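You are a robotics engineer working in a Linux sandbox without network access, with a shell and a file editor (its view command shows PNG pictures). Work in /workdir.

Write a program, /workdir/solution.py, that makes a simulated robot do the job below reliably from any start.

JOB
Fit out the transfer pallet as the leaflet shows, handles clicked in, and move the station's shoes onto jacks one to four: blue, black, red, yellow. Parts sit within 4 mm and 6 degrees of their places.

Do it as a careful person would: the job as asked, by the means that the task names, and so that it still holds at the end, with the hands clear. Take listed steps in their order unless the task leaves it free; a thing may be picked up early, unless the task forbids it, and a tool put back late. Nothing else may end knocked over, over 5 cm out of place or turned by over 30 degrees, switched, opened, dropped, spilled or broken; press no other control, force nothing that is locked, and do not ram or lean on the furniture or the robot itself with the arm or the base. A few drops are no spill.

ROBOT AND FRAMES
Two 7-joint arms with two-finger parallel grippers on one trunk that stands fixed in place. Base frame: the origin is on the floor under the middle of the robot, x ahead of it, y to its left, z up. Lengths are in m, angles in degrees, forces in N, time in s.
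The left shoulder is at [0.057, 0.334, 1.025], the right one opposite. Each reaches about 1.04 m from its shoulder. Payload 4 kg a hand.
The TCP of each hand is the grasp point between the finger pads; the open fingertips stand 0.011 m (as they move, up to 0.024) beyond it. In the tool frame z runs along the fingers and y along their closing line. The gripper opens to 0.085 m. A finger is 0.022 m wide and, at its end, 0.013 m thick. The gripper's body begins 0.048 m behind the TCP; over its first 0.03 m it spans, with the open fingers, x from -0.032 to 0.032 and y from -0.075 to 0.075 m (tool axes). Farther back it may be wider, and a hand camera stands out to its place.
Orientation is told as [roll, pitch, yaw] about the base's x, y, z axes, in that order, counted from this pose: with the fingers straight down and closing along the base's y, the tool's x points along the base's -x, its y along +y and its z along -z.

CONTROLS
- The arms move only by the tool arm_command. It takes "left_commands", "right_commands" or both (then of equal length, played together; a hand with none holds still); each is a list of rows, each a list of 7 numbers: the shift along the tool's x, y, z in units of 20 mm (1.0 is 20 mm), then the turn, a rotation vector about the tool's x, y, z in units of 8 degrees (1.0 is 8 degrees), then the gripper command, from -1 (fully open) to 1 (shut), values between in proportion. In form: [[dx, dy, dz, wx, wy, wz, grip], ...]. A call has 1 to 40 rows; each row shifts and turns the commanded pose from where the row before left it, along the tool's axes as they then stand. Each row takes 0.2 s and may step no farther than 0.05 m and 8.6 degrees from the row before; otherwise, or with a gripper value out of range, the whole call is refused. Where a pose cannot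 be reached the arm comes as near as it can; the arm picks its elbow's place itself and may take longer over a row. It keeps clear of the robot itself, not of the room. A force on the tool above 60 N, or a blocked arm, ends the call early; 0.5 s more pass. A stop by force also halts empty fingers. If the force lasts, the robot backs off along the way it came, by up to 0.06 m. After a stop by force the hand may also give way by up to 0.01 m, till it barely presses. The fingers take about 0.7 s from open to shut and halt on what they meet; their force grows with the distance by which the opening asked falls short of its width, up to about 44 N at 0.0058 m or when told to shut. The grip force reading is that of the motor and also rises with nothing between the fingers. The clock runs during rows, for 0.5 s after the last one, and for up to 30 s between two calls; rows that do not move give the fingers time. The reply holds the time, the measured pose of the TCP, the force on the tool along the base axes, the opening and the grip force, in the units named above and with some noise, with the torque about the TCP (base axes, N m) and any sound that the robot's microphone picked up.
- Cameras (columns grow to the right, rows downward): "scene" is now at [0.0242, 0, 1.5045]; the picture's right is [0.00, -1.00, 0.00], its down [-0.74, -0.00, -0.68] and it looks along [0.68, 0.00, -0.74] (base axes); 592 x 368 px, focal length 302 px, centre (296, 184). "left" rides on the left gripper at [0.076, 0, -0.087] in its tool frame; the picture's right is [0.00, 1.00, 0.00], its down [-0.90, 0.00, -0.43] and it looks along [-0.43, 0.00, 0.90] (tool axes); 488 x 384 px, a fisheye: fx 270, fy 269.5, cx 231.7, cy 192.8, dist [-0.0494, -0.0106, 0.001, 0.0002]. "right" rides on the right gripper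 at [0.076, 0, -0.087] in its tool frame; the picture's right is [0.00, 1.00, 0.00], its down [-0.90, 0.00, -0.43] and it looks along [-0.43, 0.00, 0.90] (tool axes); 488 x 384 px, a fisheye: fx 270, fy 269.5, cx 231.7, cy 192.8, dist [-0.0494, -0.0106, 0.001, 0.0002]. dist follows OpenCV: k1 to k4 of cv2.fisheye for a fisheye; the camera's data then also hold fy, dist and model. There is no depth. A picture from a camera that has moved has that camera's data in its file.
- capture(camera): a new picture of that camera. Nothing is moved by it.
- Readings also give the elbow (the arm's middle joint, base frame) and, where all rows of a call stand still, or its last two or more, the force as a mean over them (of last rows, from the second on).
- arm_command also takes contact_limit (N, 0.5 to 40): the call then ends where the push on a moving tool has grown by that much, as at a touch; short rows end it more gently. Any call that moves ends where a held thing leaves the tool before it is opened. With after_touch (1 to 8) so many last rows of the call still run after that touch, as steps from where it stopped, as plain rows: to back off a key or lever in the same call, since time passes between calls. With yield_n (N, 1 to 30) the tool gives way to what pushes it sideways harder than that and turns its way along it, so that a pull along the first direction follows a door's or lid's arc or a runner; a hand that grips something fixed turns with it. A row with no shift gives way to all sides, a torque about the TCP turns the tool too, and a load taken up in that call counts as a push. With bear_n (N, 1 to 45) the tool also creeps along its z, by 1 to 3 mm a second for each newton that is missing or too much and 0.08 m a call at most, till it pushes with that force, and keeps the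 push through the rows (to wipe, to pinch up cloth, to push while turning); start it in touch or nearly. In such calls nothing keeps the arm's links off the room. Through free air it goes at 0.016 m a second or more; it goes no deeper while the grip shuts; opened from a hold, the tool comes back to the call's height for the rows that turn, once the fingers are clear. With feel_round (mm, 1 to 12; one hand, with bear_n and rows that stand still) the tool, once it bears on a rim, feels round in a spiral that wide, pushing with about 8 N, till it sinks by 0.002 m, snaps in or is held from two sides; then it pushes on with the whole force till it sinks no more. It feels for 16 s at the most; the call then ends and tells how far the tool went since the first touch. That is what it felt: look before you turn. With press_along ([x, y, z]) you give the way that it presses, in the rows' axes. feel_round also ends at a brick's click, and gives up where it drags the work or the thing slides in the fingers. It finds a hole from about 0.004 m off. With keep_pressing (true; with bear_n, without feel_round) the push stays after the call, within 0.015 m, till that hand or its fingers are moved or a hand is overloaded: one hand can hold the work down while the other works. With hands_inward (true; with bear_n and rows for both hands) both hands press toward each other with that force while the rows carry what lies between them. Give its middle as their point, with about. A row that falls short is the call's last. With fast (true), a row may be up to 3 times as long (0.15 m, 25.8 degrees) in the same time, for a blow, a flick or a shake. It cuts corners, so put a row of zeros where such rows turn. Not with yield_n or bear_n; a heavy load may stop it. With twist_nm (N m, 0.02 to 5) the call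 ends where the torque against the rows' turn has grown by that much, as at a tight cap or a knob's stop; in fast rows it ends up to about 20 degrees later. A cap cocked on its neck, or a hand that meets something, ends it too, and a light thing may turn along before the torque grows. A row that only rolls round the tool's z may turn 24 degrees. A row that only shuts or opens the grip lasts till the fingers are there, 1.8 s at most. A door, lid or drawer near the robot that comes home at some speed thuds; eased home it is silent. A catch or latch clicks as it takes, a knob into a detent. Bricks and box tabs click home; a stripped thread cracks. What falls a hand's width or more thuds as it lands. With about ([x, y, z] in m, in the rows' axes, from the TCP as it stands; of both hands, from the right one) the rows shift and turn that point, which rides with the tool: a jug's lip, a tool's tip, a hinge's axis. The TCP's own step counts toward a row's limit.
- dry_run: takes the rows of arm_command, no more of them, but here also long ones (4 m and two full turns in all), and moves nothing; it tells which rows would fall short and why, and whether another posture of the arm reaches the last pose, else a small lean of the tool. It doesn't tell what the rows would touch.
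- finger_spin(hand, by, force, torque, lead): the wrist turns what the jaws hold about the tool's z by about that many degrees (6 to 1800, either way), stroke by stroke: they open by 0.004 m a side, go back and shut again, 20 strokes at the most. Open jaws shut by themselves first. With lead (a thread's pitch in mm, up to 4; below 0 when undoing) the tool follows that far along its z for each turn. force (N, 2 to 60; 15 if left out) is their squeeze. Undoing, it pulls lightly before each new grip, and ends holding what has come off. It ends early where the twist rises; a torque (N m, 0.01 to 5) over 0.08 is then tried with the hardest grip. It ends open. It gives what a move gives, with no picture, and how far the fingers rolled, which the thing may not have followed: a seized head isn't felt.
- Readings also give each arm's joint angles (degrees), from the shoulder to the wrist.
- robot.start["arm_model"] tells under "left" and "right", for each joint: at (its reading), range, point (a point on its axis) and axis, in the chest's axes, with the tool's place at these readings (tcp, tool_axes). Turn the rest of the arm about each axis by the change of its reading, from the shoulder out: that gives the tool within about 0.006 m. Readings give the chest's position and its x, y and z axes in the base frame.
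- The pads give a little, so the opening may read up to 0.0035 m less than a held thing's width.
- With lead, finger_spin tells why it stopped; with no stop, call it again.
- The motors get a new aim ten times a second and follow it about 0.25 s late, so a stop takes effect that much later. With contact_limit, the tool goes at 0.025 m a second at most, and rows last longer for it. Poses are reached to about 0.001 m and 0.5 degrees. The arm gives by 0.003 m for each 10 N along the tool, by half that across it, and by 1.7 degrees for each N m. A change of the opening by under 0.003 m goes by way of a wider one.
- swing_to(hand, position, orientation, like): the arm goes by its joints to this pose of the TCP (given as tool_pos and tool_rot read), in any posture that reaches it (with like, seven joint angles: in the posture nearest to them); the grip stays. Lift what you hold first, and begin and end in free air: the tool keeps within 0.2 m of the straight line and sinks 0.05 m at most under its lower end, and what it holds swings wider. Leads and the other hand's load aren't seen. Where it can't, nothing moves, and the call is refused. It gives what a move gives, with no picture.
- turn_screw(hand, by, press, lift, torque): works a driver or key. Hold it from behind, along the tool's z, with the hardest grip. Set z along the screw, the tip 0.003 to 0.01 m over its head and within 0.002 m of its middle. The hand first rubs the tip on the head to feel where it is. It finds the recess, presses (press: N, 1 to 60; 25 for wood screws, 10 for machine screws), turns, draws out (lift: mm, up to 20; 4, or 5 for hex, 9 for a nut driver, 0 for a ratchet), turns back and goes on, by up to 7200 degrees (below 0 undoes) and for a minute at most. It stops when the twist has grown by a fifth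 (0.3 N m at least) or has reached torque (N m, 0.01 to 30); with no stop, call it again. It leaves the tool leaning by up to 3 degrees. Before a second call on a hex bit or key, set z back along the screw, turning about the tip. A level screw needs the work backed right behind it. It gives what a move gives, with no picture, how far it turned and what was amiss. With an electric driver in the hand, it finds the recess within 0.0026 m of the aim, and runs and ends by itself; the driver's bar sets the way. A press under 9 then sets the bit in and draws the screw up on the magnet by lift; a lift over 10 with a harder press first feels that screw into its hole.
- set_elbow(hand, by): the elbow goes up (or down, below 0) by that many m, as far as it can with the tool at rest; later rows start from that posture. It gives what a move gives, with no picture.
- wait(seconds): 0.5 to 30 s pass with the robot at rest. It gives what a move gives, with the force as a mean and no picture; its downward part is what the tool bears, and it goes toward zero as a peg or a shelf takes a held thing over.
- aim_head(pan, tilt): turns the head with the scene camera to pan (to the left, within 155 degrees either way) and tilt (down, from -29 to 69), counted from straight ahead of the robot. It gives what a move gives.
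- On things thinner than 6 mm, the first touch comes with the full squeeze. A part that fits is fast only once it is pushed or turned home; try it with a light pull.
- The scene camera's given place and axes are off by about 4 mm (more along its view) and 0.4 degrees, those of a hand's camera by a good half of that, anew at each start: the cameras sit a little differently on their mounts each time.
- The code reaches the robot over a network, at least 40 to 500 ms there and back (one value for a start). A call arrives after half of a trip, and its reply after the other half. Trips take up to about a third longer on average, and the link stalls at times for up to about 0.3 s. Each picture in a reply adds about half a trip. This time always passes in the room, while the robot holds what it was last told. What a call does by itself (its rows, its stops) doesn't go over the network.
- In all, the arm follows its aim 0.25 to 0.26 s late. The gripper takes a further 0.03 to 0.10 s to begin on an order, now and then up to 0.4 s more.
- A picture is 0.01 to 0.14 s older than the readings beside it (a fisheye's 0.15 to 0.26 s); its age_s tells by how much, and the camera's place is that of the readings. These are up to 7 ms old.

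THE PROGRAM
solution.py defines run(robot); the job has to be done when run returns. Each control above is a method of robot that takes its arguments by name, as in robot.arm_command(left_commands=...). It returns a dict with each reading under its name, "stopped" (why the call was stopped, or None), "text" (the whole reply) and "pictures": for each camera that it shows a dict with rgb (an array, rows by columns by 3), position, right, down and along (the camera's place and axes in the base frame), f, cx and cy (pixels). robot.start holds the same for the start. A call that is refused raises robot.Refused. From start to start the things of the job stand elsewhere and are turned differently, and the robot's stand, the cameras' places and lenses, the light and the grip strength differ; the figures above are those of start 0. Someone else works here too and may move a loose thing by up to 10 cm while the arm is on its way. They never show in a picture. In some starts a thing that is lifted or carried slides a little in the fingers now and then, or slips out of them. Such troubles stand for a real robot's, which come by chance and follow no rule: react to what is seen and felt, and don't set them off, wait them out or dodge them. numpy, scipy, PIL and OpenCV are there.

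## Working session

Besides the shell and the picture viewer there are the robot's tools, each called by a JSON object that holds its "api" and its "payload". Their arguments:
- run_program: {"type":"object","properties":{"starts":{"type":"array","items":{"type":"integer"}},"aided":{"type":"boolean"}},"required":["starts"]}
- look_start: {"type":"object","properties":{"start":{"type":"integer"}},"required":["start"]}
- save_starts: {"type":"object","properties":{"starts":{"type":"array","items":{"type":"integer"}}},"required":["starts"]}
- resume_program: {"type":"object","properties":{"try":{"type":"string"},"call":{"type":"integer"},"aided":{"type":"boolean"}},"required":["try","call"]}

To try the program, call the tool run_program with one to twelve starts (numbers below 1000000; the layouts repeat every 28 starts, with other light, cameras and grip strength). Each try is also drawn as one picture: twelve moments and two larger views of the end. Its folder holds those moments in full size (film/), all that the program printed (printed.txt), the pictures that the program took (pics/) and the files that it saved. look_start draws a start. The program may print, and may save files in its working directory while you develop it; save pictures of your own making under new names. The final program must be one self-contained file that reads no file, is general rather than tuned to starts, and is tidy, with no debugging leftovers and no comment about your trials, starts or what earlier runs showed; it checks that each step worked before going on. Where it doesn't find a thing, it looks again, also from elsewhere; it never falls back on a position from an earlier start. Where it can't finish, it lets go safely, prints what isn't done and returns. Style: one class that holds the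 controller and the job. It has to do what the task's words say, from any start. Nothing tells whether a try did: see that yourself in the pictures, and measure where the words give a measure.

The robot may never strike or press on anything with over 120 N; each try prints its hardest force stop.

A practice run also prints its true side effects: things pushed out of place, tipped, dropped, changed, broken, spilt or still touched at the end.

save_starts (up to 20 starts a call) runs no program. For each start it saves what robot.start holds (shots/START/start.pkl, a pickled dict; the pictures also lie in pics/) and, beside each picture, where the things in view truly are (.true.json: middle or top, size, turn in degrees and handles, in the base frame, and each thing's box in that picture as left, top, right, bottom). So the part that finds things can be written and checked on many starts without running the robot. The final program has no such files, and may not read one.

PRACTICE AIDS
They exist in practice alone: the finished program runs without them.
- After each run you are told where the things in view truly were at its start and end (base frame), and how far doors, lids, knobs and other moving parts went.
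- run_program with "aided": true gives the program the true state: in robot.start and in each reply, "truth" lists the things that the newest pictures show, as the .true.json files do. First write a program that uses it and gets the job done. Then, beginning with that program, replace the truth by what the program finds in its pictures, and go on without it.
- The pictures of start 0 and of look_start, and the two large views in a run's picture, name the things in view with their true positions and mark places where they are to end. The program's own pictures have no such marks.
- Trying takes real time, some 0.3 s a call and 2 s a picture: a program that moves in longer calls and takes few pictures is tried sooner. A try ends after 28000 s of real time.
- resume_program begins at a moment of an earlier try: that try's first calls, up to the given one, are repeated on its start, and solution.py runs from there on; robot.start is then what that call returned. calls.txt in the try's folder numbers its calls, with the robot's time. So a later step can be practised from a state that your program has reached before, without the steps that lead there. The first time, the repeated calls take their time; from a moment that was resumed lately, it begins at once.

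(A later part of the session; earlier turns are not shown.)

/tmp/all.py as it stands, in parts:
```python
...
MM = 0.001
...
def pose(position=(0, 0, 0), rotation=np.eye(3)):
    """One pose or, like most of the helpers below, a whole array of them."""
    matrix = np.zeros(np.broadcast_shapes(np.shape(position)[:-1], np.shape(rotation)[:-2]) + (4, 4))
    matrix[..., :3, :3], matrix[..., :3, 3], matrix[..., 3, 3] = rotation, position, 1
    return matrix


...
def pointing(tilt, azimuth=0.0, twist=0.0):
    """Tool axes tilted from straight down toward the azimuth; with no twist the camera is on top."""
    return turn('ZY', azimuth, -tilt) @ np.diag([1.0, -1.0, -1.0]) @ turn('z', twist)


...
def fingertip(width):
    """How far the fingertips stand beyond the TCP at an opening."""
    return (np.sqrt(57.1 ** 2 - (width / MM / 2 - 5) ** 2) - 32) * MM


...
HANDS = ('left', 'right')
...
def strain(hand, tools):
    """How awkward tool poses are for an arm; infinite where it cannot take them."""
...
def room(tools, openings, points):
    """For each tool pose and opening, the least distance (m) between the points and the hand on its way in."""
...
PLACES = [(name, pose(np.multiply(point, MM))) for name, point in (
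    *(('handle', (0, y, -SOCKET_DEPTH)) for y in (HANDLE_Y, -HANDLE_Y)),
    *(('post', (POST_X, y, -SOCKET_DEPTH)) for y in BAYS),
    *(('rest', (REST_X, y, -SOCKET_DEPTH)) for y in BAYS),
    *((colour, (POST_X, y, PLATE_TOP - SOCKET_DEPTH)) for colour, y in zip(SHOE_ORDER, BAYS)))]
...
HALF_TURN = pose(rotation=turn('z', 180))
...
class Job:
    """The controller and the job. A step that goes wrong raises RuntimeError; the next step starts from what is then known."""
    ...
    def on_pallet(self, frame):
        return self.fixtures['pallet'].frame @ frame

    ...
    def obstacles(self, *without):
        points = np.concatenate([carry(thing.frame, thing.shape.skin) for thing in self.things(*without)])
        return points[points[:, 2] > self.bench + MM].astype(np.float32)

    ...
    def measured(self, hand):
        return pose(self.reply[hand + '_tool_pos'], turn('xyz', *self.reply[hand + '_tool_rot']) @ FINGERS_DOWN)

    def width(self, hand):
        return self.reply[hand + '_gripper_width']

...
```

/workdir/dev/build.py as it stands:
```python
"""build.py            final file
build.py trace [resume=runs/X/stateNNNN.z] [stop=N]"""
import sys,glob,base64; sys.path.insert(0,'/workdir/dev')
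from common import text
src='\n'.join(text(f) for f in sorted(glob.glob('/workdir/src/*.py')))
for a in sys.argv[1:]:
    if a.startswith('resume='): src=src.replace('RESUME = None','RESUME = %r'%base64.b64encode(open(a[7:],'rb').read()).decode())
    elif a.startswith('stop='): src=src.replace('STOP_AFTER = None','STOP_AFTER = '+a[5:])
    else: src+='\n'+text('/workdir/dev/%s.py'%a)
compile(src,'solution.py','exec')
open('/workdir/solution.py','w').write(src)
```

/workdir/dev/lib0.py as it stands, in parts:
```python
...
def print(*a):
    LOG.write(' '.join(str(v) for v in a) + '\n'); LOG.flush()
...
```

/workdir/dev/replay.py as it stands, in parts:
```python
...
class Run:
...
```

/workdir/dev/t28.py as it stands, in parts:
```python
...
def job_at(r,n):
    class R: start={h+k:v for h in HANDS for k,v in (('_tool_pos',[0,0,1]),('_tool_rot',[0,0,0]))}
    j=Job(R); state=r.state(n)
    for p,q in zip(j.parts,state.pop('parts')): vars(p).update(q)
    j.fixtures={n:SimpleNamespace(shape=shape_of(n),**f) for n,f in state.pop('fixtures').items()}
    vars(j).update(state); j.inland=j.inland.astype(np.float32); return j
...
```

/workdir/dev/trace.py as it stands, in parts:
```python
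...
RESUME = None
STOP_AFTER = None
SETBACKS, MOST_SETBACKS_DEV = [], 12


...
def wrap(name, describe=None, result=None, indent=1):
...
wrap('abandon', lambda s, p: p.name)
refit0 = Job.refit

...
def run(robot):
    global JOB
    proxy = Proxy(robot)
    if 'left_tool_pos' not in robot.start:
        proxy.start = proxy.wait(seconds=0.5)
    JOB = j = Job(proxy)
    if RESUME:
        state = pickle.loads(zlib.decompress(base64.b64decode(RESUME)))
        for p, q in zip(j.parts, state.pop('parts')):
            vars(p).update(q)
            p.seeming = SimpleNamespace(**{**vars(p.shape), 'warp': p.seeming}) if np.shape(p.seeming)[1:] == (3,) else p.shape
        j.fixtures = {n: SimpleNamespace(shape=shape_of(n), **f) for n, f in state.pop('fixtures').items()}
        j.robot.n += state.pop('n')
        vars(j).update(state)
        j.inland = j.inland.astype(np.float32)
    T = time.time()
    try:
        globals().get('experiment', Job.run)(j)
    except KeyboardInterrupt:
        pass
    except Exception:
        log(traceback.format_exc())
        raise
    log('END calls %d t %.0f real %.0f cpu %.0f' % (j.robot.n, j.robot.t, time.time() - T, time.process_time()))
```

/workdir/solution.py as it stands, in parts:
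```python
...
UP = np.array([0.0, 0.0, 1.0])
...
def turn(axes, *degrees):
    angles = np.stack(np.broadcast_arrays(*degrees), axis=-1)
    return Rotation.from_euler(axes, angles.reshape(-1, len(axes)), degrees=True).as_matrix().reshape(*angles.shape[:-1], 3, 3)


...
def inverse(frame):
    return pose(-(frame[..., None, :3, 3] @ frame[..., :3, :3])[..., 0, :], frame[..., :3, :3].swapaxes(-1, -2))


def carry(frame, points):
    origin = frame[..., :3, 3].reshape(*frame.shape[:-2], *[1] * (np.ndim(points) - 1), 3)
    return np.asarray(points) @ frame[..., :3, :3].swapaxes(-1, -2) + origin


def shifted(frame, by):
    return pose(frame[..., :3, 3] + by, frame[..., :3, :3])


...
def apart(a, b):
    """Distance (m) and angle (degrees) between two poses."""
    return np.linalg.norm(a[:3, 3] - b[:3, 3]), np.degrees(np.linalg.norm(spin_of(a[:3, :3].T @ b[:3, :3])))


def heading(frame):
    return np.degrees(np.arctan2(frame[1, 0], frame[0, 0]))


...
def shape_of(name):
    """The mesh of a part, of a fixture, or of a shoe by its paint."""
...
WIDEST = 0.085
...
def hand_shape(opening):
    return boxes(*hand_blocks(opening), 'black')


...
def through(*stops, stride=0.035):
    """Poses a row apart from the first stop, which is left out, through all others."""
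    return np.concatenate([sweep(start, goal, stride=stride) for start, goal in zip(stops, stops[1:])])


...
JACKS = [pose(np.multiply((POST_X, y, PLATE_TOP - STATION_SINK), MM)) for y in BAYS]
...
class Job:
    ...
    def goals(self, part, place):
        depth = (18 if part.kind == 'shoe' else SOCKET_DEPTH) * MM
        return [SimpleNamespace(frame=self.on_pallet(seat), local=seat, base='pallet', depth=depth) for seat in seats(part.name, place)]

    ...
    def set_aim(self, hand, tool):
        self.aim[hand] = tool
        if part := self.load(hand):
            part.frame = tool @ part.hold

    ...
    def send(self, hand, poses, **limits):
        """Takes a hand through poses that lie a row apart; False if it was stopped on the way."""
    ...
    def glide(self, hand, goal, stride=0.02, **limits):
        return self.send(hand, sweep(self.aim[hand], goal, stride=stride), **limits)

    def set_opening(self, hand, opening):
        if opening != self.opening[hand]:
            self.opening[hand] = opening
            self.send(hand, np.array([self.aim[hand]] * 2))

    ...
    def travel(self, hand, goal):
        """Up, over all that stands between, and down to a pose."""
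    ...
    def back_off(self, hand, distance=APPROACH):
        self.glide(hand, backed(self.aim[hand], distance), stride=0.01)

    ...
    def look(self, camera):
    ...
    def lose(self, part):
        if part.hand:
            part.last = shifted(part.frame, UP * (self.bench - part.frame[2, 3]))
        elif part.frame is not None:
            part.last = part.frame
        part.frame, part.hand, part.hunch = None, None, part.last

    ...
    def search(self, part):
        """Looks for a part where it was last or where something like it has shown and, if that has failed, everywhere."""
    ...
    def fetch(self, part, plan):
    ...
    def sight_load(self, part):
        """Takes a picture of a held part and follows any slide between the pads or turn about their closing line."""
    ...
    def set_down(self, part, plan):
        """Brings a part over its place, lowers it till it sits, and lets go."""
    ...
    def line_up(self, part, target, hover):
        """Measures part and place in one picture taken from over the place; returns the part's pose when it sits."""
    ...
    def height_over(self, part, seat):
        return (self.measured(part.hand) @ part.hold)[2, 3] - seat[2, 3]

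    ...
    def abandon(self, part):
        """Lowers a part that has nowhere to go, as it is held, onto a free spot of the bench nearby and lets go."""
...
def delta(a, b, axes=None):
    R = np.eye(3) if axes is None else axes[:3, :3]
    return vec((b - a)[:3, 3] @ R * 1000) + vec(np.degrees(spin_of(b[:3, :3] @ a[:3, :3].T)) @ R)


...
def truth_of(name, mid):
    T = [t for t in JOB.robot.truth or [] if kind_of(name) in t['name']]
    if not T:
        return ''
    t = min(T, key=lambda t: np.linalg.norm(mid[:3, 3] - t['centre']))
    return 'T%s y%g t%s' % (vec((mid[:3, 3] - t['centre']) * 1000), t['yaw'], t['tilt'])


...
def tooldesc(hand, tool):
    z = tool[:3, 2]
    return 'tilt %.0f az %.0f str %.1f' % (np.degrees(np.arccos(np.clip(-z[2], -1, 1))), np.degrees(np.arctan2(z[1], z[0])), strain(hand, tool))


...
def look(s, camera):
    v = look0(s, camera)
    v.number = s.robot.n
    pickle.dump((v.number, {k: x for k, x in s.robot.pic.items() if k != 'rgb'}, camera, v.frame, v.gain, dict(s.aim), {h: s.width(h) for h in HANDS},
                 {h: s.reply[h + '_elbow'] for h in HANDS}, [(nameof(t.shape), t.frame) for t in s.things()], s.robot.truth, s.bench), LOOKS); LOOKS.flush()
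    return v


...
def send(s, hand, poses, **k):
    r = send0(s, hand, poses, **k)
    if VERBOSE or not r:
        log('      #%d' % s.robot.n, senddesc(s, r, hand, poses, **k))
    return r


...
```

View /workdir/view/b.png

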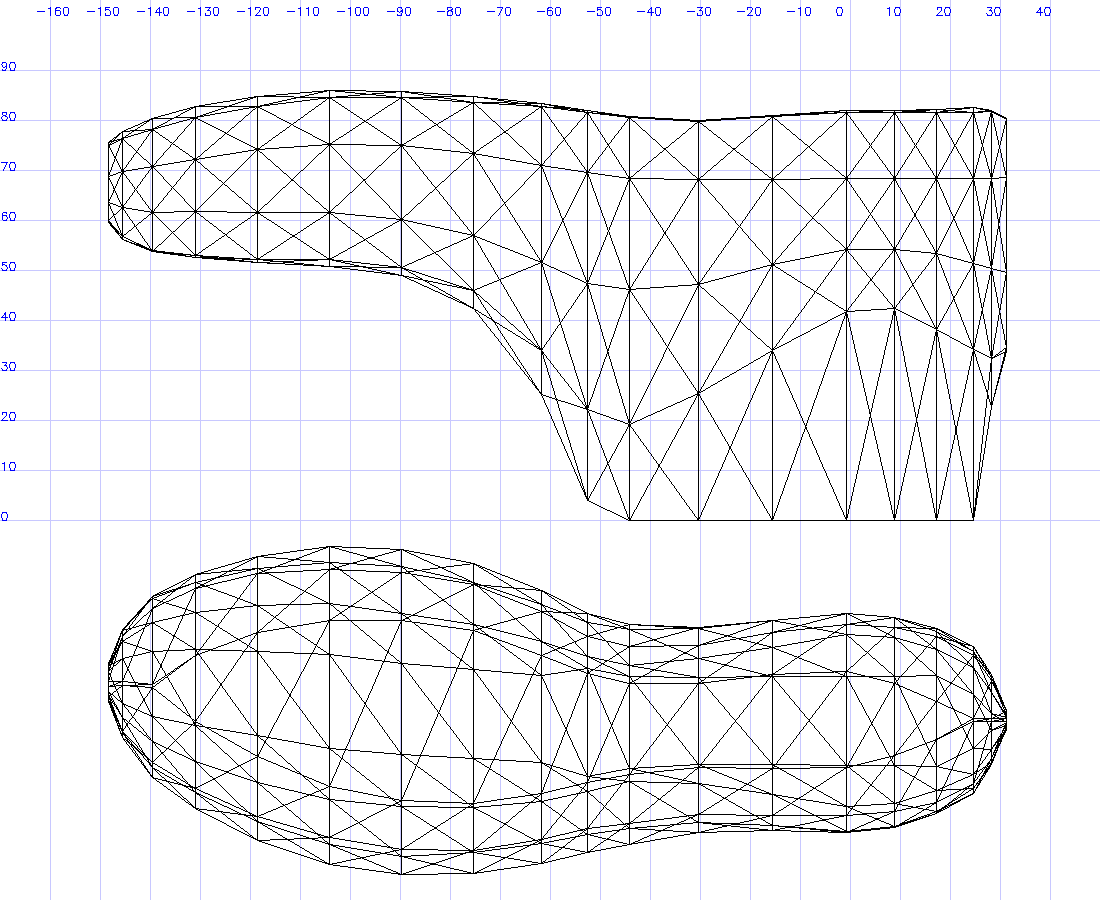

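```bash
cd /workdir/dev; cat t28.py; cat > t32.py <<'E'
from t28 import *
r=Run('016_start12'); j=job_at(r,81)
p=[q for q in j.parts if q.kind=='handle' and q.frame[0,3]<0.7][0]
obst=j.obstacles(p); seat=j.on_pallet(PLACES[0][1]); print(seat[:3,3])
for off in (-30,-22,-10,0,10,22,30,38):
  for depth in (18,10,3):
    row=[]
    for tilt in (10,15,22,30,38,45,52,60):
        tool=seat@pose((off*MM,0,53.5*MM),pointing(tilt))@pose((0,0,depth*MM-fingertip(0.014)))
        st=min(strain(h,tool@t) for h in HANDS for t in (pose(),HALF_TURN))
        g=[room((tool@t)[None],[0.024],obst)[0]*1000 for t in (pose(),HALF_TURN)]
        row.append('%2.0f/%2.0f %3.1f'%(g[0],g[1],st))
    print('%4d %2d'%(off,depth),' | '.join(row))
E
python3 t32.py
```

```text
import sys; sys.path.insert(0,'dev')
from replay import *
def job_at(r,n):
    class R: start={h+k:v for h in HANDS for k,v in (('_tool_pos',[0,0,1]),('_tool_rot',[0,0,0]))}
    j=Job(R); state=r.state(n)
    for p,q in zip(j.parts,state.pop('parts')): vars(p).update(q)
    j.fixtures={n:SimpleNamespace(shape=shape_of(n),**f) for n,f in state.pop('fixtures').items()}
    vars(j).update(state); j.inland=j.inland.astype(np.float32); return j
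if __name__=='__main__':
    j=job_at(Run('013'),565)
    for p in j.parts: print(p.name,(p.frame[:3,3]*1000).round(),ypr(p.frame).round())
[ 0.76 -0.05  0.75]
 -30 18  0/ 0 0.2 |  0/ 0 0.0 |  0/ 0 0.1 |  1/ 1 0.1 |  3/ 2 0.2 |  6/ 0 0.5 |  3/ 0 0.7 |  3/ 0 0.9
 -30 10  0/ 0 0.2 |  0/ 0 0.0 |  0/ 0 0.1 |  1/ 1 0.1 |  3/ 2 0.2 |  6/ 0 0.5 |  6/ 0 0.7 |  3/ 0 0.9
 -30  3  0/ 0 0.2 |  0/ 0 0.0 |  0/ 0 0.1 |  1/ 1 0.1 |  3/ 3 0.2 |  6/ 0 0.5 |  8/ 0 0.7 |  4/ 0 0.9
 -22 18  0/ 0 0.3 |  0/ 0 0.0 |  0/ 0 0.1 |  0/ 0 0.1 |  1/ 1 0.2 |  3/ 0 0.5 |  3/ 0 0.7 |  3/ 0 0.9
 -22 10  0/ 0 0.3 |  0/ 0 0.0 |  0/ 0 0.1 |  0/ 0 0.1 |  1/ 1 0.2 |  3/ 0 0.5 |  4/ 0 0.7 |  3/ 0 0.9
 -22  3  0/ 0 0.3 |  0/ 0 0.0 |  0/ 0 0.1 |  0/ 0 0.1 |  1/ 1 0.2 |  3/ 0 0.5 |  7/ 0 0.7 |  3/ 0 0.9
 -10 18  0/ 0 0.6 |  0/ 0 0.1 |  0/ 0 0.0 |  0/ 0 0.1 |  0/ 0 0.2 |  1/ 0 0.5 |  3/ 0 0.7 |  3/ 0 0.9
 -10 10  0/ 0 0.6 |  0/ 0 0.1 |  0/ 0 0.0 |  0/ 0 0.1 |  0/ 0 0.2 |  1/ 0 0.5 |  3/ 0 0.7 |  3/ 0 0.9
 -10  3  0/ 0 0.6 |  0/ 0 0.1 |  0/ 0 0.0 |  0/ 0 0.1 |  0/ 0 0.2 |  1/ 0 0.5 |  3/ 0 0.7 |  3/ 0 0.9
   0 18  0/ 0 0.8 |  0/ 0 0.2 |  0/ 0 0.0 |  0/ 0 0.1 |  0/ 0 0.2 |  0/ 0 0.5 |  1/ 0 0.6 |  3/ 0 0.9
   0 10  0/ 0 0.8 |  0/ 0 0.2 |  0/ 0 0.0 |  0/ 0 0.1 |  0/ 0 0.2 |  0/ 0 0.4 |  1/ 0 0.6 |  3/ 0 0.9
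   0  3  0/ 0 0.8 |  0/ 0 0.2 |  0/ 0 0.0 |  0/ 0 0.1 |  0/ 0 0.2 |  0/ 0 0.4 |  1/ 0 0.6 |  3/ 0 0.9
  10 18  1/ 1 inf |  0/ 0 0.4 |  0/ 0 0.0 |  0/ 0 0.1 |  0/ 0 0.2 |  0/ 0 0.4 |  0/ 0 0.6 |  2/ 0 0.9
  10 10  1/ 1 inf |  0/ 0 0.4 |  0/ 0 0.0 |  0/ 0 0.1 |  0/ 0 0.2 |  0/ 0 0.4 |  0/ 0 0.6 |  2/ 0 0.9
  10  3  1/ 1 inf |  0/ 0 0.4 |  0/ 0 0.0 |  0/ 0 0.1 |  0/ 0 0.2 |  0/ 0 0.4 |  0/ 0 0.6 |  2/ 0 0.9
  22 18  2/ 2 inf |  1/ 1 0.7 |  1/ 1 0.1 |  0/ 0 0.1 |  0/ 0 0.2 |  0/ 0 0.3 |  0/ 0 0.6 |  1/ 0 0.9
  22 10  2/ 2 inf |  1/ 1 0.6 |  1/ 1 0.1 |  0/ 0 0.1 |  0/ 0 0.2 |  0/ 0 0.3 |  0/ 0 0.6 |  1/ 0 0.9
  22  3  2/ 2 inf |  1/ 1 0.6 |  1/ 1 0.1 |  0/ 0 0.1 |  0/ 0 0.2 |  0/ 0 0.4 |  0/ 0 0.6 |  1/ 0 0.9
  30 18  4/ 4 inf |  3/ 3 0.9 |  1/ 1 0.1 |  0/ 0 0.1 |  0/ 0 0.1 |  0/ 0 0.3 |  0/ 0 0.6 |  0/ 0 0.9
  30 10  4/ 4 inf |  3/ 3 0.9 |  1/ 1 0.1 |  0/ 0 0.1 |  0/ 0 0.2 |  0/ 0 0.3 |  0/ 0 0.6 |  0/ 0 0.9
  30  3  4/ 4 inf |  3/ 3 0.8 |  1/ 1 0.1 |  0/ 0 0.1 |  0/ 0 0.2 |  0/ 0 0.3 |  0/ 0 0.6 |  0/ 0 0.9
  38 18  5/ 5 inf |  5/ 5 inf |  3/ 3 0.2 |  1/ 1 0.1 |  0/ 0 0.2 |  0/ 0 0.3 |  0/ 0 0.6 |  0/ 0 0.8
  38 10  5/ 5 inf |  5/ 5 inf |  3/ 3 0.2 |  1/ 1 0.1 |  0/ 0 0.1 |  0/ 0 0.3 |  0/ 0 0.6 |  0/ 0 0.8
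  38  3  5/ 5 inf |  5/ 5 inf |  3/ 3 0.2 |  1/ 1 0.1 |  0/ 0 0.1 |  0/ 0 0.3 |  0/ 0 0.6 |  0/ 0 0.8
```

```bash
cd /workdir/dev; cat common.py; python3 - <<'E'
import re
b=open('build.py').read()
if 'states=' not in b:
    b=b.replace("    elif a.startswith('stop=')","""    elif a.startswith('states='):
        import cv2,os
        S=[(cv2.resize(cv2.imread(os.path.dirname(f)+'/pics/000_scene.png')[...,::-1],(12,8),interpolation=cv2.INTER_AREA).tolist(),int(os.path.dirname(f).split('start')[1]),base64.b64encode(open(f,'rb').read()).decode())
           for k in a[7:].split(',') for f in [sorted(glob.glob('/workdir/runs/%s/state*.z'%k))[1]]]
        src=src.replace('STATES = None','STATES = %r'%S)
    elif a.startswith('stop=')""")
    open('build.py','w').write(b)
t=open('trace.py').read()
if 'STATES' not in t:
    t=t.replace("STOP_AFTER = None","STOP_AFTER = None\nSTATES = None\nSTART = None",1)
    t=t.replace("    global JOB\n","    global JOB, RESUME, START\n    if STATES:\n        small = cv2.resize(robot.start['pictures']['scene']['rgb'], (12, 8), interpolation=cv2.INTER_AREA).astype(float)\n        _, START, RESUME = min(STATES, key=lambda s: np.abs(small - s[0]).sum())\n")
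    t=t.replace("        j.inland = j.inland.astype(np.float32)\n","        j.inland = j.inland.astype(np.float32)\n        if STATES:\n            j.robot.n, j.aim = 0, {h: j.measured(h) for h in HANDS}\n")
    t=t.replace("refit0 = Job.refit","wrap('attach', None, lambda s, r, hand, p, g: 'grip force %s width %.1f' % (s.reply[hand + '_grasp_force'], s.width(hand) * 1000), 2)\nrefit0 = Job.refit")
    open('trace.py','w').write(t)
E
ls ../runs/016_start27/state* | head -3;  ls ../runs/016_start9/state* | head -3; ls -la ../runs/016_start9/state0054.z
```

```text
import sys,glob,pickle,os,json,time
def text(f):
    s=open(f).read()
    if '@@SHOE@@' in s: s=s.replace('@@SHOE@@',open('/workdir/dev/shoe_table.txt').read().rstrip())
    return s
def srcs(*names):
    g=sys._getframe(1).f_globals
    src='\n'.join(text(f) for f in sorted(glob.glob('/workdir/src/*.py')) if not names or any(n in f for n in names))
    open('/tmp/all.py','w').write(src); exec(compile(src,'/tmp/all.py','exec'),g)
    exec(compile(open('/workdir/dev/draw.py').read(),'draw.py','exec'),g)
def load(f): return pickle.load(open(f,'rb'))
../runs/016_start27/state0056.z
../runs/016_start27/state0072.z
../runs/016_start27/state0084.z
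../runs/016_start9/state0054.z
../runs/016_start9/state0070.z
../runs/016_start9/state0108.z
-rw-r--r-- 1 agent agent 36593 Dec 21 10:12 ../runs/016_start9/state0054.z
```

```bash
cd /workdir/dev; sed -i "s/state\*.z'%k))\[1\]/state*.z'%k))[0]/" build.py; cat > x3.py <<'E'

def make_grip(shape, point, axis, angle, skew=0, depth=18, flip=False, slack=0.026):
    closing = {'x': turn('z', 90), 'y': np.eye(3), 'z': turn('x', 90)}
    tips = pose(np.multiply(point, MM), closing[axis] @ turn('YX', angle, skew)) @ pose((0, 0, depth * MM))
    pts = carry(inverse(tips), shape.skin)
    between = pts[(np.abs(pts[:, 0]) < 0.011) & (pts[:, 2] < 0) & (pts[:, 2] > -0.036), 1]
    width, middle = np.ptp(between), (between.max() + between.min()) / 2
    tool = tips @ pose((0, middle, -fingertip(width)))
    return SimpleNamespace(frame=tool @ pose(rotation=turn('z', 180 * flip)), width=width, opening=min(width + slack, WIDEST))


def pick(j, hand, part, *a, **k):
    gs = [make_grip(part.shape, *a, flip=f, **k) for f in (0, 1)]
    g = min(gs, key=lambda g: strain(hand, part.frame @ g.frame))
    log('PICK', part.name, a, k, 'w %.1f' % (g.width * 1000), tooldesc(hand, part.frame @ g.frame))
    j.fetch(part, SimpleNamespace(cost=0, hand=hand, grip=g))
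    return g


def truth_now(j, part, note):
    j.look(part.hand)
    log('   TRUTH', note, 'model tilt %.1f' % np.degrees(np.arccos(part.frame[2, 2].clip(-1, 1))), 'yaw %.1f' % heading(part.frame), truth_of(part.name, part.frame @ pose(part.shape.middle)))


def feel_trials(j, part, target, settings, offsets):
    hand = part.hand
    hover = UP * (target.depth + 0.015)
    j.travel(hand, shifted(target.frame, hover) @ inverse(part.hold))
    for setting, off in product(settings, offsets):
        seat = j.line_up(part, target, hover)
        tool = shifted(seat, np.r_[off, 0] * MM) @ inverse(part.hold)
        j.glide(hand, shifted(tool, UP * (target.depth + 0.006)), stride=0.004)
        j.set_aim(hand, j.measured(hand))
        j.send(hand, through(j.aim[hand], shifted(tool, UP * (target.depth + 0.003)), shifted(tool, -UP * 0.008), stride=0.0015), contact_limit=3)
        at = delta(seat, j.measured(hand) @ part.hold)
        if j.height_over(part, seat) > target.depth - 0.006:
            t0 = j.robot.t
            j.send(hand, j.aim[hand][None], press_along=(-UP @ j.aim[hand][:3, :3]).tolist(), **setting)
            j.set_aim(hand, j.measured(hand))
            log('TRIAL', setting, off, 'touch', at, 'end', delta(seat, part.frame), '%.0fs' % (j.robot.t - t0), str(j.reply['stopped'])[:50])
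        else:
            log('TRIAL', setting, off, 'touch', at, 'direct')
        truth_now(j, part, 'down')
        j.glide(hand, shifted(j.aim[hand], UP * (hover[2] - j.height_over(part, seat))), stride=0.005)


SETTINGS = [dict(bear_n=3, feel_round=5), dict(bear_n=5, feel_round=5, yield_n=30), dict(bear_n=5, feel_round=5), dict(bear_n=8, feel_round=5, yield_n=30)]


def exp_post(j, hand):
    part = max((p for p in j.parts if p.kind == 'post'), key=lambda p: p.frame[1, 3])
    place = PLACES[2][1]
    opts = [(a, f, s) for a in (150, 210) for f in (0, 1) for s in (0, 1)]
    def cost(o):
        g = make_grip(part.shape, (0, 0, 47), 'y', o[0], depth=10, flip=o[1])
        return strain(hand, part.frame @ g.frame) + strain(hand, j.goals(part, place)[o[2]].frame @ g.frame)
    a, f, s = min(opts, key=cost)
    j.fetch(part, SimpleNamespace(cost=0, hand=hand, grip=make_grip(part.shape, (0, 0, 47), 'y', a, depth=10, flip=f)))
    target = j.goals(part, place)[s]
    try:
        feel_trials(j, part, target, SETTINGS, ((3, 0), (-3, 0), (0, 3), (2.5, -2.5)))
    except RuntimeError as e:
        log('ERR', e)
    j.abandon(part)


def exp_handle(j):
    part = min((p for p in j.parts if p.kind == 'handle'), key=lambda p: p.frame[1, 3])
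    place, hand = PLACES[1][1], 'right'
    opts = [(a, f, s) for a in (130, 230) for f in (0, 1) for s in (0, 1)]
    def gr(o):
        return make_grip(part.shape, (-25 if o[0] < 180 else 25, 0, 53.5), 'y', o[0], depth=8, flip=o[1])
    a = min(opts, key=lambda o: strain(hand, part.frame @ gr(o).frame) + strain(hand, j.goals(part, place)[o[2]].frame @ gr(o).frame) + 9 * ((part.frame @ gr(o).frame)[1, 2] < 0))
    j.fetch(part, SimpleNamespace(cost=0, hand=hand, grip=gr(a)))
    target = j.goals(part, place)[a[2]]
    log('at place', tooldesc(hand, target.frame @ gr(a).frame))
    try:
        feel_trials(j, part, target, SETTINGS[:3], ((2.5, 0), (-2.5, 0), (0, 2.5), (-2, -2)))
    except RuntimeError as e:
        log('ERR', e)
    j.set_down(part, SimpleNamespace(cost=0, target=target, release=0.04))


def exp_shoes(j):
    station = j.fixtures['station'].frame
    part = max((p for p in j.parts if p.kind == 'shoe' and p.frame[2, 2] > 0.99), key=lambda p: p.frame[1, 3])
    jack = min(JACKS, key=lambda k: apart(station @ k, part.frame)[0])
    target = SimpleNamespace(frame=station @ jack, local=jack, base='station', depth=0.018)
    for x, z, skew in ((-32, 64, 0), (-42, 64, 0), (-20, 64, 0), (-8, 66, 0), (-32, 64, 14), (-32, 52, 0)):
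        try:
            g = pick(j, 'left', part, (x, 0, z), 'y', 150, skew=skew)
            j.glide('left', shifted(j.aim['left'], UP * 0.08), stride=0.02)
            j.glide('left', shifted(j.aim['left'], (-0.1, 0.1, 0)), stride=0.035)
            j.robot.wait(seconds=5)
            truth_now(j, part, 'carried')
            j.sight_load(part)
            feel_trials(j, part, target, SETTINGS[1:2], ((4, 0), (0, 4)))
            j.set_down(part, SimpleNamespace(cost=0, target=target, release=g.opening))
            log('   TRUTH placed', truth_of(part.name, target.frame @ pose(part.shape.middle)))
        except RuntimeError as e:
            log('ERR', e)
            if part.hand:
                j.set_down(part, SimpleNamespace(cost=0, target=target, release=g.opening))
        if part.frame is None:
            j.search(part)


def exp_lying(j):
    part = [p for p in j.parts if p.name == 'red'][0]
    for x, z, depth in ((-96, 68, 18), (-96, 68, 10), (-85, 68, 18), (-30, 40, 14), (-18, 40, 14), (-96, 68, 24)):
        try:
            rest = part.frame
            angle = min(range(0, 360, 5), key=lambda a: (rest @ make_grip(part.shape, (x, 0, z), 'z', a, depth=depth).frame)[2, 2] - 0.35 * (rest @ make_grip(part.shape, (x, 0, z), 'z', a, depth=depth).frame)[0, 2])
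            while carry(rest @ make_grip(part.shape, (x, 0, z), 'z', angle, depth=depth).frame, hand_shape(60).skin)[:, 2].min() < j.bench + 0.002:
                depth -= 1
            g = pick(j, 'left', part, (x, 0, z), 'z', angle, depth=depth)
            truth_now(j, part, 'lifted')
            j.glide('left', shifted(j.aim['left'], UP * 0.03), stride=0.02)
            j.robot.wait(seconds=5)
            truth_now(j, part, 'later')
            j.sight_load(part)
            j.glide('left', shifted(j.aim['left'], -UP * 0.06), stride=0.003)
            j.lose(part)
            j.set_opening('left', g.opening)
            j.back_off('left')
        except RuntimeError as e:
            log('ERR', e)
        if part.frame is None:
            part.hunch = rest
            j.search(part)


def experiment(j):
    for f in {27: [lambda j: exp_post(j, 'left'), exp_lying], 9: [exp_shoes, exp_lying], 2: [exp_shoes], 12: [exp_handle, lambda j: exp_post(j, 'left')]}[START]:
        try:
            f(j)
        except RuntimeError as e:
            log('ERR', e)
E
cat > t33.py <<'E'
from t28 import *
log=print
src=open('x3.py').read(); exec(src)
sh=shape_of('red')
for a in ((-32,0,64),(-42,0,64),(-8,0,66)):
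    g=make_grip(sh,a,'y',150); print(g.frame[:3,2],g.width)
for x,z in ((-96,68),(-30,40),(-18,40)): print(make_grip(sh,(x,0,z),'z',0,depth=14).width, make_grip(sh,(x,0,z),'z',0,depth=14).frame[:3,2])
print(make_grip(shape_of('handle'),(-25,0,53.5),'y',130).frame[:3,2])
E
python3 t33.py; cd ..; python3 dev/build.py states=016_start27,016_start9,016_start2,016_start12 2>&1 | tail -1; python3 dev/build.py trace x3 states=016_start27,016_start9,016_start2,016_start12; wc solution.py
```

```text
[ 0.5   0.   -0.87] 0.044924918600488646
[ 0.5   0.   -0.87] 0.05055754163278367
[ 0.5   0.   -0.87] 0.0438
0.03904639711104971 [ 0. -1.  0.]
0.08073567488156978 [ 0. -1.  0.]
0.08155567942776455 [ 0. -1.  0.]
[ 0.77  0.   -0.64]
  2122  14565 312193 solution.py
```

{"api": "run_program", "payload": {"starts": [2,9,12,27], "aided": true}}

```text
start 2: the program ran to its end; ended at 343 s after 194 calls; force stops 0; side effects: pl shoe blue is still touched; picture: runs/017_start2/film.png
truly, at the start (base frame, m): jack post middle [0.658, 0.333, 0.774], turned 153.0 degrees; toe rest middle [0.633, -0.122, 0.788], turned -29.0 degrees; jack post middle [0.569, 0.284, 0.774], turned 162.0 degrees; toe rest middle [0.523, -0.345, 0.788], turned -69.0 degrees; jack post middle [0.55, 0.117, 0.774], turned -141.0 degrees; toe rest middle [0.633, -0.288, 0.788], turned 166.0 degrees; jack post middle [0.552, -0.102, 0.774], turned 162.0 degrees; toe rest middle [0.548, -0.392, 0.788], turned 60.0 degrees; small lasted shoe middle [0.749, 0.283, 0.771], turned -64.0 degrees; small lasted shoe middle [0.759, 0.131, 0.828], turned 180.0 degrees; small lasted shoe middle [0.759, 0.043, 0.828], turned 180.0 degrees; small lasted shoe middle [0.759, -0.045, 0.828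], turned 180.0 degrees; pallet handle middle [0.593, -0.355, 0.774], turned 0.0 degrees; pallet handle middle [0.593, -0.48, 0.774], turned 0.0 degrees; transfer pallet middle [0.76, -0.345, 0.752], turned -90.0 degrees
truly, at the end (base frame, m): jack post middle [0.658, 0.333, 0.774], turned 153.0 degrees; toe rest middle [0.633, -0.122, 0.788], turned -29.0 degrees; jack post middle [0.569, 0.284, 0.774], turned 162.0 degrees; toe rest middle [0.523, -0.345, 0.788], turned -69.0 degrees; jack post middle [0.55, 0.117, 0.774], turned -141.0 degrees; toe rest middle [0.633, -0.288, 0.788], turned 166.0 degrees; jack post middle [0.552, -0.102, 0.774], turned 162.0 degrees; toe rest middle [0.548, -0.392, 0.788], turned 60.0 degrees; small lasted shoe middle [0.749, 0.283, 0.771], turned -64.0 degrees; small lasted shoe middle [0.758, 0.134, 0.856], turned 179.0 degrees; small lasted shoe middle [0.759, 0.043, 0.828], turned 180.0 degrees; small lasted shoe middle [0.759, -0.045, 0.828], turned 180.0 degrees; pallet handle middle [0.593, -0.355, 0.774], turned 0.0 degrees; pallet handle middle [0.593, -0.48, 0.774], turned 0.0 degrees; leaflet middle [1.014, -0.171, 0.873], turned -98.0 degrees

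start 9: the program ran to its end; ended at 919 s after 552 calls; force stops 0; side effects: none; picture: runs/017_start9/film.png
truly, at the start (base frame, m): jack post middle [0.532, 0.337, 0.774], turned 170.0 degrees; toe rest middle [0.522, 0.029, 0.788], turned 129.0 degrees; jack post middle [0.558, 0.448, 0.774], turned 22.0 degrees; toe rest middle [0.712, 0.044, 0.788], turned 177.0 degrees; jack post middle [0.653, 0.47, 0.774], turned 62.0 degrees; toe rest middle [0.63, 0.078, 0.788], turned 33.0 degrees; jack post middle [0.549, 0.124, 0.774], turned -120.0 degrees; toe rest middle [0.546, -0.388, 0.788], turned -114.0 degrees; small lasted shoe middle [0.765, 0.501, 0.765], turned 1.0 degrees; small lasted shoe middle [0.759, 0.281, 0.828], turned 180.0 degrees; small lasted shoe middle [0.759, 0.193, 0.828], turned 180.0 degrees; small lasted shoe middle [0.759, 0.105, 0.828], turned 180.0 degrees; pallet handle middle [0.593, -0.205, 0.774], turned 0.0 degrees; pallet handle middle [0.593, -0.33, 0.774], turned 0.0 degrees
truly, at the end (base frame, m): jack post middle [0.532, 0.337, 0.774], turned 170.0 degrees; toe rest middle [0.522, 0.029, 0.788], turned 129.0 degrees; jack post middle [0.558, 0.448, 0.774], turned 22.0 degrees; toe rest middle [0.712, 0.044, 0.788], turned 177.0 degrees; jack post middle [0.638, 0.44, 0.756], turned 62.0 degrees; toe rest middle [0.63, 0.078, 0.788], turned 33.0 degrees; jack post middle [0.549, 0.124, 0.774], turned -120.0 degrees; toe rest middle [0.546, -0.388, 0.788], turned -114.0 degrees; small lasted shoe middle [0.758, 0.508, 0.765], turned -6.0 degrees; small lasted shoe middle [0.894, 0.267, 0.768], turned -166.0 degrees; small lasted shoe middle [0.759, 0.191, 0.828], turned -178.0 degrees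; small lasted shoe middle [0.759, 0.105, 0.828], turned 180.0 degrees; pallet handle middle [0.593, -0.205, 0.774], turned 0.0 degrees; pallet handle middle [0.593, -0.33, 0.774], turned 0.0 degrees

start 12: the program ran to its end; ended at 404 s after 180 calls; force stops 0; side effects: pl post0 on the floor; picture: runs/017_start12/film.png
truly, at the start (base frame, m): jack post middle [0.657, 0.446, 0.774], turned -110.0 degrees; toe rest middle [0.56, -0.043, 0.788], turned 89.0 degrees; jack post middle [0.553, 0.237, 0.774], turned 27.0 degrees; toe rest middle [0.633, -0.108, 0.788], turned -85.0 degrees; jack post middle [0.593, 0.16, 0.778], turned -90.0 degrees; toe rest middle [0.64, -0.238, 0.788], turned -110.0 degrees; jack post middle [0.593, 0.09, 0.778], turned -90.0 degrees; toe rest middle [0.549, 0.01, 0.788], turned 59.0 degrees; small lasted shoe middle [0.759, 0.319, 0.828], turned 180.0 degrees; small lasted shoe middle [0.759, 0.231, 0.828], turned 180.0 degrees; small lasted shoe middle [0.759, 0.143, 0.828], turned 180.0 degrees; small lasted shoe middle [0.759, 0.055, 0.828], turned 180.0 degrees; pallet handle middle [0.593, -0.255, 0.774], turned 0.0 degrees; pallet handle middle [0.593, -0.38, 0.774], turned 0.0 degrees
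truly, at the end (base frame, m): jack post middle [0.232, -0.565, 0.027], turned 6.0 degrees; toe rest middle [0.56, -0.043, 0.788], turned 89.0 degrees; jack post middle [0.553, 0.237, 0.774], turned 27.0 degrees; toe rest middle [0.633, -0.108, 0.788], turned -85.0 degrees; jack post middle [0.593, 0.16, 0.778], turned -90.0 degrees; toe rest middle [0.64, -0.238, 0.788], turned -110.0 degrees; jack post middle [0.593, 0.09, 0.778], turned -90.0 degrees; toe rest middle [0.549, 0.01, 0.788], turned 59.0 degrees; small lasted shoe middle [0.759, 0.319, 0.828], turned 180.0 degrees; small lasted shoe middle [0.759, 0.231, 0.828], turned 180.0 degrees; small lasted shoe middle [0.759, 0.143, 0.828], turned 180.0 degrees; small lasted shoe middle [0.759, 0.055, 0.828], turned 180.0 degrees; pallet handle middle [0.593, -0.255, 0.774], turned 0.0 degrees; pallet handle middle [0.758, -0.442, 0.781], turned -90.0 degrees; transfer pallet middle [0.759, -0.245, 0.752], turned -90.0 degrees

start 27: the program ran to its end; ended at 598 s after 318 calls; force stops 0; side effects: none; picture: runs/017_start27/film.png
truly, at the start (base frame, m): jack post middle [0.575, 0.459, 0.774], turned 119.0 degrees; toe rest middle [0.529, 0.259, 0.788], turned 64.0 degrees; jack post middle [0.593, 0.33, 0.778], turned -90.0 degrees; toe rest middle [0.541, 0.002, 0.788], turned 150.0 degrees; jack post middle [0.593, 0.26, 0.778], turned -90.0 degrees; toe rest middle [0.639, -0.112, 0.788], turned 122.0 degrees; jack post middle [0.548, 0.136, 0.774], turned 60.0 degrees; toe rest middle [0.556, -0.165, 0.788], turned -20.0 degrees; small lasted shoe middle [0.712, 0.546, 0.765], turned -1.0 degrees; small lasted shoe middle [0.759, 0.331, 0.828], turned 180.0 degrees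; small lasted shoe middle [0.759, 0.243, 0.828], turned 180.0 degrees; small lasted shoe middle [0.759, 0.155, 0.828], turned 180.0 degrees; pallet handle middle [0.593, -0.155, 0.774], turned 0.0 degrees; pallet handle middle [0.593, -0.28, 0.774], turned 0.0 degrees; transfer pallet middle [0.76, -0.145, 0.752], turned -90.0 degrees
truly, at the end (base frame, m): jack post middle [0.639, -0.001, 0.782], turned -90.0 degrees; toe rest middle [0.529, 0.259, 0.788], turned 64.0 degrees; jack post middle [0.593, 0.33, 0.778], turned -90.0 degrees; toe rest middle [0.541, 0.002, 0.788], turned 150.0 degrees; jack post middle [0.593, 0.26, 0.778], turned -90.0 degrees; toe rest middle [0.639, -0.112, 0.788], turned 122.0 degrees; jack post middle [0.548, 0.136, 0.774], turned 60.0 degrees; toe rest middle [0.556, -0.165, 0.788], turned -20.0 degrees; small lasted shoe middle [0.705, 0.545, 0.765], turned -11.0 degrees; small lasted shoe middle [0.759, 0.331, 0.828], turned 180.0 degrees; small lasted shoe middle [0.759, 0.243, 0.828], turned 180.0 degrees; small lasted shoe middle [0.759, 0.155, 0.828], turned 180.0 degrees; pallet handle middle [0.593, -0.155, 0.774], turned 0.0 degrees; pallet handle middle [0.593, -0.28, 0.774], turned 0.0 degrees; worn wheel middle [0.925, 0.88, 0.748], turned -90.0 degrees
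```

```bash
cd /workdir; for s in 27 12; do echo == $s; grep "TRIAL\|TRUTH\|ERR\|PICK\|attach\|abandon\|at place\|heard\|lose\|Error" runs/017_start$s/log.txt | sed "s/'bear_n': /b/; s/'feel_round': 5//; s/'yield_n': /y/; s/stopped in row 1 (.* hand): //; s/model tilt/mt/" | cut -c1-175 | awk '/TRIAL/{printf "%s", $0; next} {print}' | cut -c1-230; done
```

```text
== 27
    #15 attach -> grip force 20.3 width 35.6 
TRIAL {b3, } (3, 0) touch [3.2 -0.3 12.6][0.2 0.5 -0.3] end [3.5 0.9 1.3][-0.5 0.2 -0.3] 4s it sank and bears ag   TRUTH down mt 0.6 yaw 179.7 T[1.4 0 0.2] y-90 t1
TRIAL {b3, } (-3, 0) touch [-3 0.9 12.3][0.1 -0.1 0.2] end [-1.3 0.5 1.3][-0.5 -0.8 -0.1] 10s it sank and bears ag   TRUTH down mt 0.9 yaw -180.0 T[0.6 -0.2 -0.3] y-90 t6
TRIAL {b3, } (0, 3) touch [2.3 4.8 13.1][0.4 0.1 -0.2] end [2.2 0.2 -1][0.8 0.2 -0.4] 8s it sank and bears ag   TRUTH down mt 0.8 yaw 179.7 T[1.8 0 -0.5] y-90 t1
TRIAL {b3, } (2.5, -2.5) touch [2 -3.7 14.3][0.1 0.3 -0.3] end [1.9 -0.5 0.5][0.3 -0.1 -0.1] 6s it sank and bears ag   TRUTH down mt 0.2 yaw 179.8 T[0.3 0.2 0.4] y-90 t0
TRIAL {b5, , y30} (3, 0) touch [2.5 0 13][-0.2 0 -0.1] end [2.5 -0.3 0.2][-0.3 -0.3 0.6] 5s it sank and bears ag   TRUTH down mt 0.4 yaw -179.6 T[1.4 0.1 -0.1] y-90 t1
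TRIAL {b5, , y30} (-3, 0) touch [-5.5 -0.3 13.3][0 0 0.1] end [3.6 0 5.9][0.4 -0.2 -0.8] 18s it sank and bears ag   TRUTH down mt 0.4 yaw 179.2 T[4.4 -0.6 -4.4] y-91 t19
ERR the post has slid in the fingers
  #72 t152 abandon post
    #74 t158 lose post [617 0 755][178 -9 -1]
PICK red ((-96, 0, 68), 'z', 345) {'depth': 18} w 39.6 tilt 23 az 28 str 0.0
    #88 attach -> grip force 20.6 width 40.8 
   TRUTH lifted mt 83.7 yaw 179.7 T[2 -4 4.3] y-1 t79
   TRUTH later mt 83.7 yaw 179.8 T[1.8 -3.6 3.5] y-1 t79
    #100 t198 lose red [658 499 751][180 9 84]
PICK red ((-96, 0, 68), 'z', 345) {'depth': 10} w 39.6 tilt 22 az 30 str 0.0
    #129 attach -> grip force 20.7 width 41.0 
   TRUTH lifted mt 79.1 yaw 178.7 T[2.7 -1.6 3.9] y-3 t80
   TRUTH later mt 79.1 yaw 178.6 T[2.2 -1.3 2.6] y-3 t80
    #141 t278 lose red [660 499 731][178 23 89]
PICK red ((-85, 0, 68), 'z', 345) {'depth': 18} w 47.7 tilt 22 az 31 str 0.0
    #170 attach -> grip force 20.5 width 41.7 
   TRUTH lifted mt 87.6 yaw 168.2 T[15.7 4.1 -18.7] y-11 t78
   TRUTH later mt 87.7 yaw 168.2 T[15.4 4.3 -18.4] y-11 t78
    #182 t360 lose red [654 517 761][168 -20 88]
PICK red ((-30, 0, 40), 'z', 345) {'depth': 3} w 80.9 tilt 23 az 22 str 0.6
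    #210 attach -> grip force 20.6 width 81.6 
   TRUTH lifted mt 78.0 yaw 169.4 T[0.4 -0.5 3.8] y-11 t78
   TRUTH later mt 78.0 yaw 169.2 T[0.2 -0.6 2.3] y-11 t78
    #222 t438 lose red [640 510 751][169 4 78]
PICK red ((-18, 0, 40), 'z', 345) {'depth': 2} w 81.7 tilt 22 az 23 str 0.6
    #249 attach -> grip force 20.7 width 81.8 
   TRUTH lifted mt 77.5 yaw 169.8 T[-0.5 0 2.2] y-10 t78
   TRUTH later mt 77.6 yaw 169.6 T[-1.4 0.7 2.8] y-10 t78
    #261 t517 lose red [638 513 751][170 4 78]
PICK red ((-96, 0, 68), 'z', 345) {'depth': 24} w 38.7 tilt 22 az 22 str 0.0
    #289 attach -> grip force 20.1 width 41.8 
   TRUTH lifted mt 85.8 yaw 170.4 T[1.1 -0.3 -2.5] y-11 t79
   TRUTH later mt 85.9 yaw 170.4 T[0.6 -0.9 -2.5] y-11 t80
    #301 t574 lose red [641 512 762][170 -3 86]
== 12
    #13 attach -> grip force 41.1 width 14.2 
at place tilt 50 az 0 str inf
TRIAL {b3, } (2.5, 0) touch [0.8 -0.3 10.9][-0.2 0.2 0.1] end [1.2 0.3 -1][0.3 -0.4 0] 5s it sank and bears a   TRUTH down mt 0.5 yaw -0.1 T[1.7 -0.1 -1.1] y-90 t1
TRIAL {b3, } (-2.5, 0) touch [-2.6 0.7 15.2][-0.2 0.2 -0.1] end [1.2 -0.8 1.6][-0.1 -1 0.4] 7s it sank and bears a   TRUTH down mt 1.0 yaw 0.5 T[1.6 -0.3 -0.3] y-90 t1
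TRIAL {b3, } (0, 2.5) touch [1.8 1.4 12.2][-0.1 0 0.1] end [1.9 1.3 0.8][0.4 -0.4 0] 4s it sank and bears a   TRUTH down mt 0.5 yaw -0.1 T[1.2 0 -0.2] y-90 t1
TRIAL {b3, } (-2, -2) touch [-1.7 -0.6 15.1][-0.1 -0.2 0] end [1.3 -0.1 1.8][0.6 -0.7 0.1] 8s it sank and bears a   TRUTH down mt 0.8 yaw 0.1 T[2.4 -0.7 -0.4] y-90 t1
      #54 arm_command ! the right tool went since the first touch: [0.0005, -0.0002, -0.0006] / heard: snap / it sank and bears again, or is held from two sides; the commanded
TRIAL {b5, , y30} (2.5, 0) touch [1.9 1 9.9][-0.1 0 -0.1] end [2 0.1 -0.1][0 -0.2 -0.1] 4s it sank and bears a   TRUTH down mt 0.2 yaw -0.0 T[0.9 -0.3 -0.2] y-90 t0
      #57 arm_command ! heard: pop
TRIAL {b5, , y30} (-2.5, 0) touch [-1.1 1.4 13.3][-0.1 0 -0.5] end [1.6 -0.1 0.7][-0.1 -1.4 -0.1] 5s it sank and bears a   TRUTH down mt 1.4 yaw -0.2 T[2.5 0.4 -0.7] y-90 t1
TRIAL {b5, , y30} (0, 2.5) touch [0.1 2.5 14][-0.1 -0.1 0.1] end [2.2 -1.5 4.3][-1.6 -4.4 0.1] 9s it sank and bears a   TRUTH down mt 4.8 yaw -0.1 T[2.3 -0.4 0.4] y-90 t5
TRIAL {b5, , y30} (-2, -2) touch [-2.1 -0.6 14.3][-0.1 -0.1 0] end [2.6 -0.3 1.9][-1.5 -2.2 0.1] 7s it sank and bears a   TRUTH down mt 2.6 yaw -0.2 T[2.4 -0.3 0.4] y-90 t3
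TRIAL {b5, } (2.5, 0) touch [4.7 0.3 12.3][-0.1 -0.3 0.2] end [3.8 -0.4 12.3][-1.1 -0.9 -1.5] 18s None   TRUTH down mt 1.3 yaw -1.8 T[4.4 1.5 -0.9] y-94 t3
TRIAL {b5, } (-2.5, 0) touch [-1.4 -0.2 14.5][-0.1 -0.3 0] end [4.3 0.7 11.2][-0.6 -1.8 0.4] 17s None   TRUTH down mt 1.8 yaw 0.1 T[4 1.7 -0.7] y-92 t3
TRIAL {b5, } (0, 2.5) touch [1.5 3.5 13.7][0.3 -0.1 0.2] end [4.1 -0.3 10][0.4 -2.3 0.3] 13s it sank and bears a   TRUTH down mt 2.3 yaw -0.1 T[4.4 2.1 -1.1] y-92 t4
TRIAL {b5, } (-2, -2) touch [-1.9 -0.7 13.8][-0.1 0.2 0.3] end [1.5 -4.6 13.5][0.3 0.1 0.2] 17s None   TRUTH down mt 0.3 yaw -0.3 T[3.8 0.9 -1] y-92 t1
      #148 arm_command ! heard: snap
    #165 attach -> grip force 40.8 width 35.5 
ERR the left hand did not get where it was sent
  #176 t393 abandon post
    #178 t400 lose post [560 -161 753][0 0 0]
      #179 arm_command ! heard: thud, thud
```

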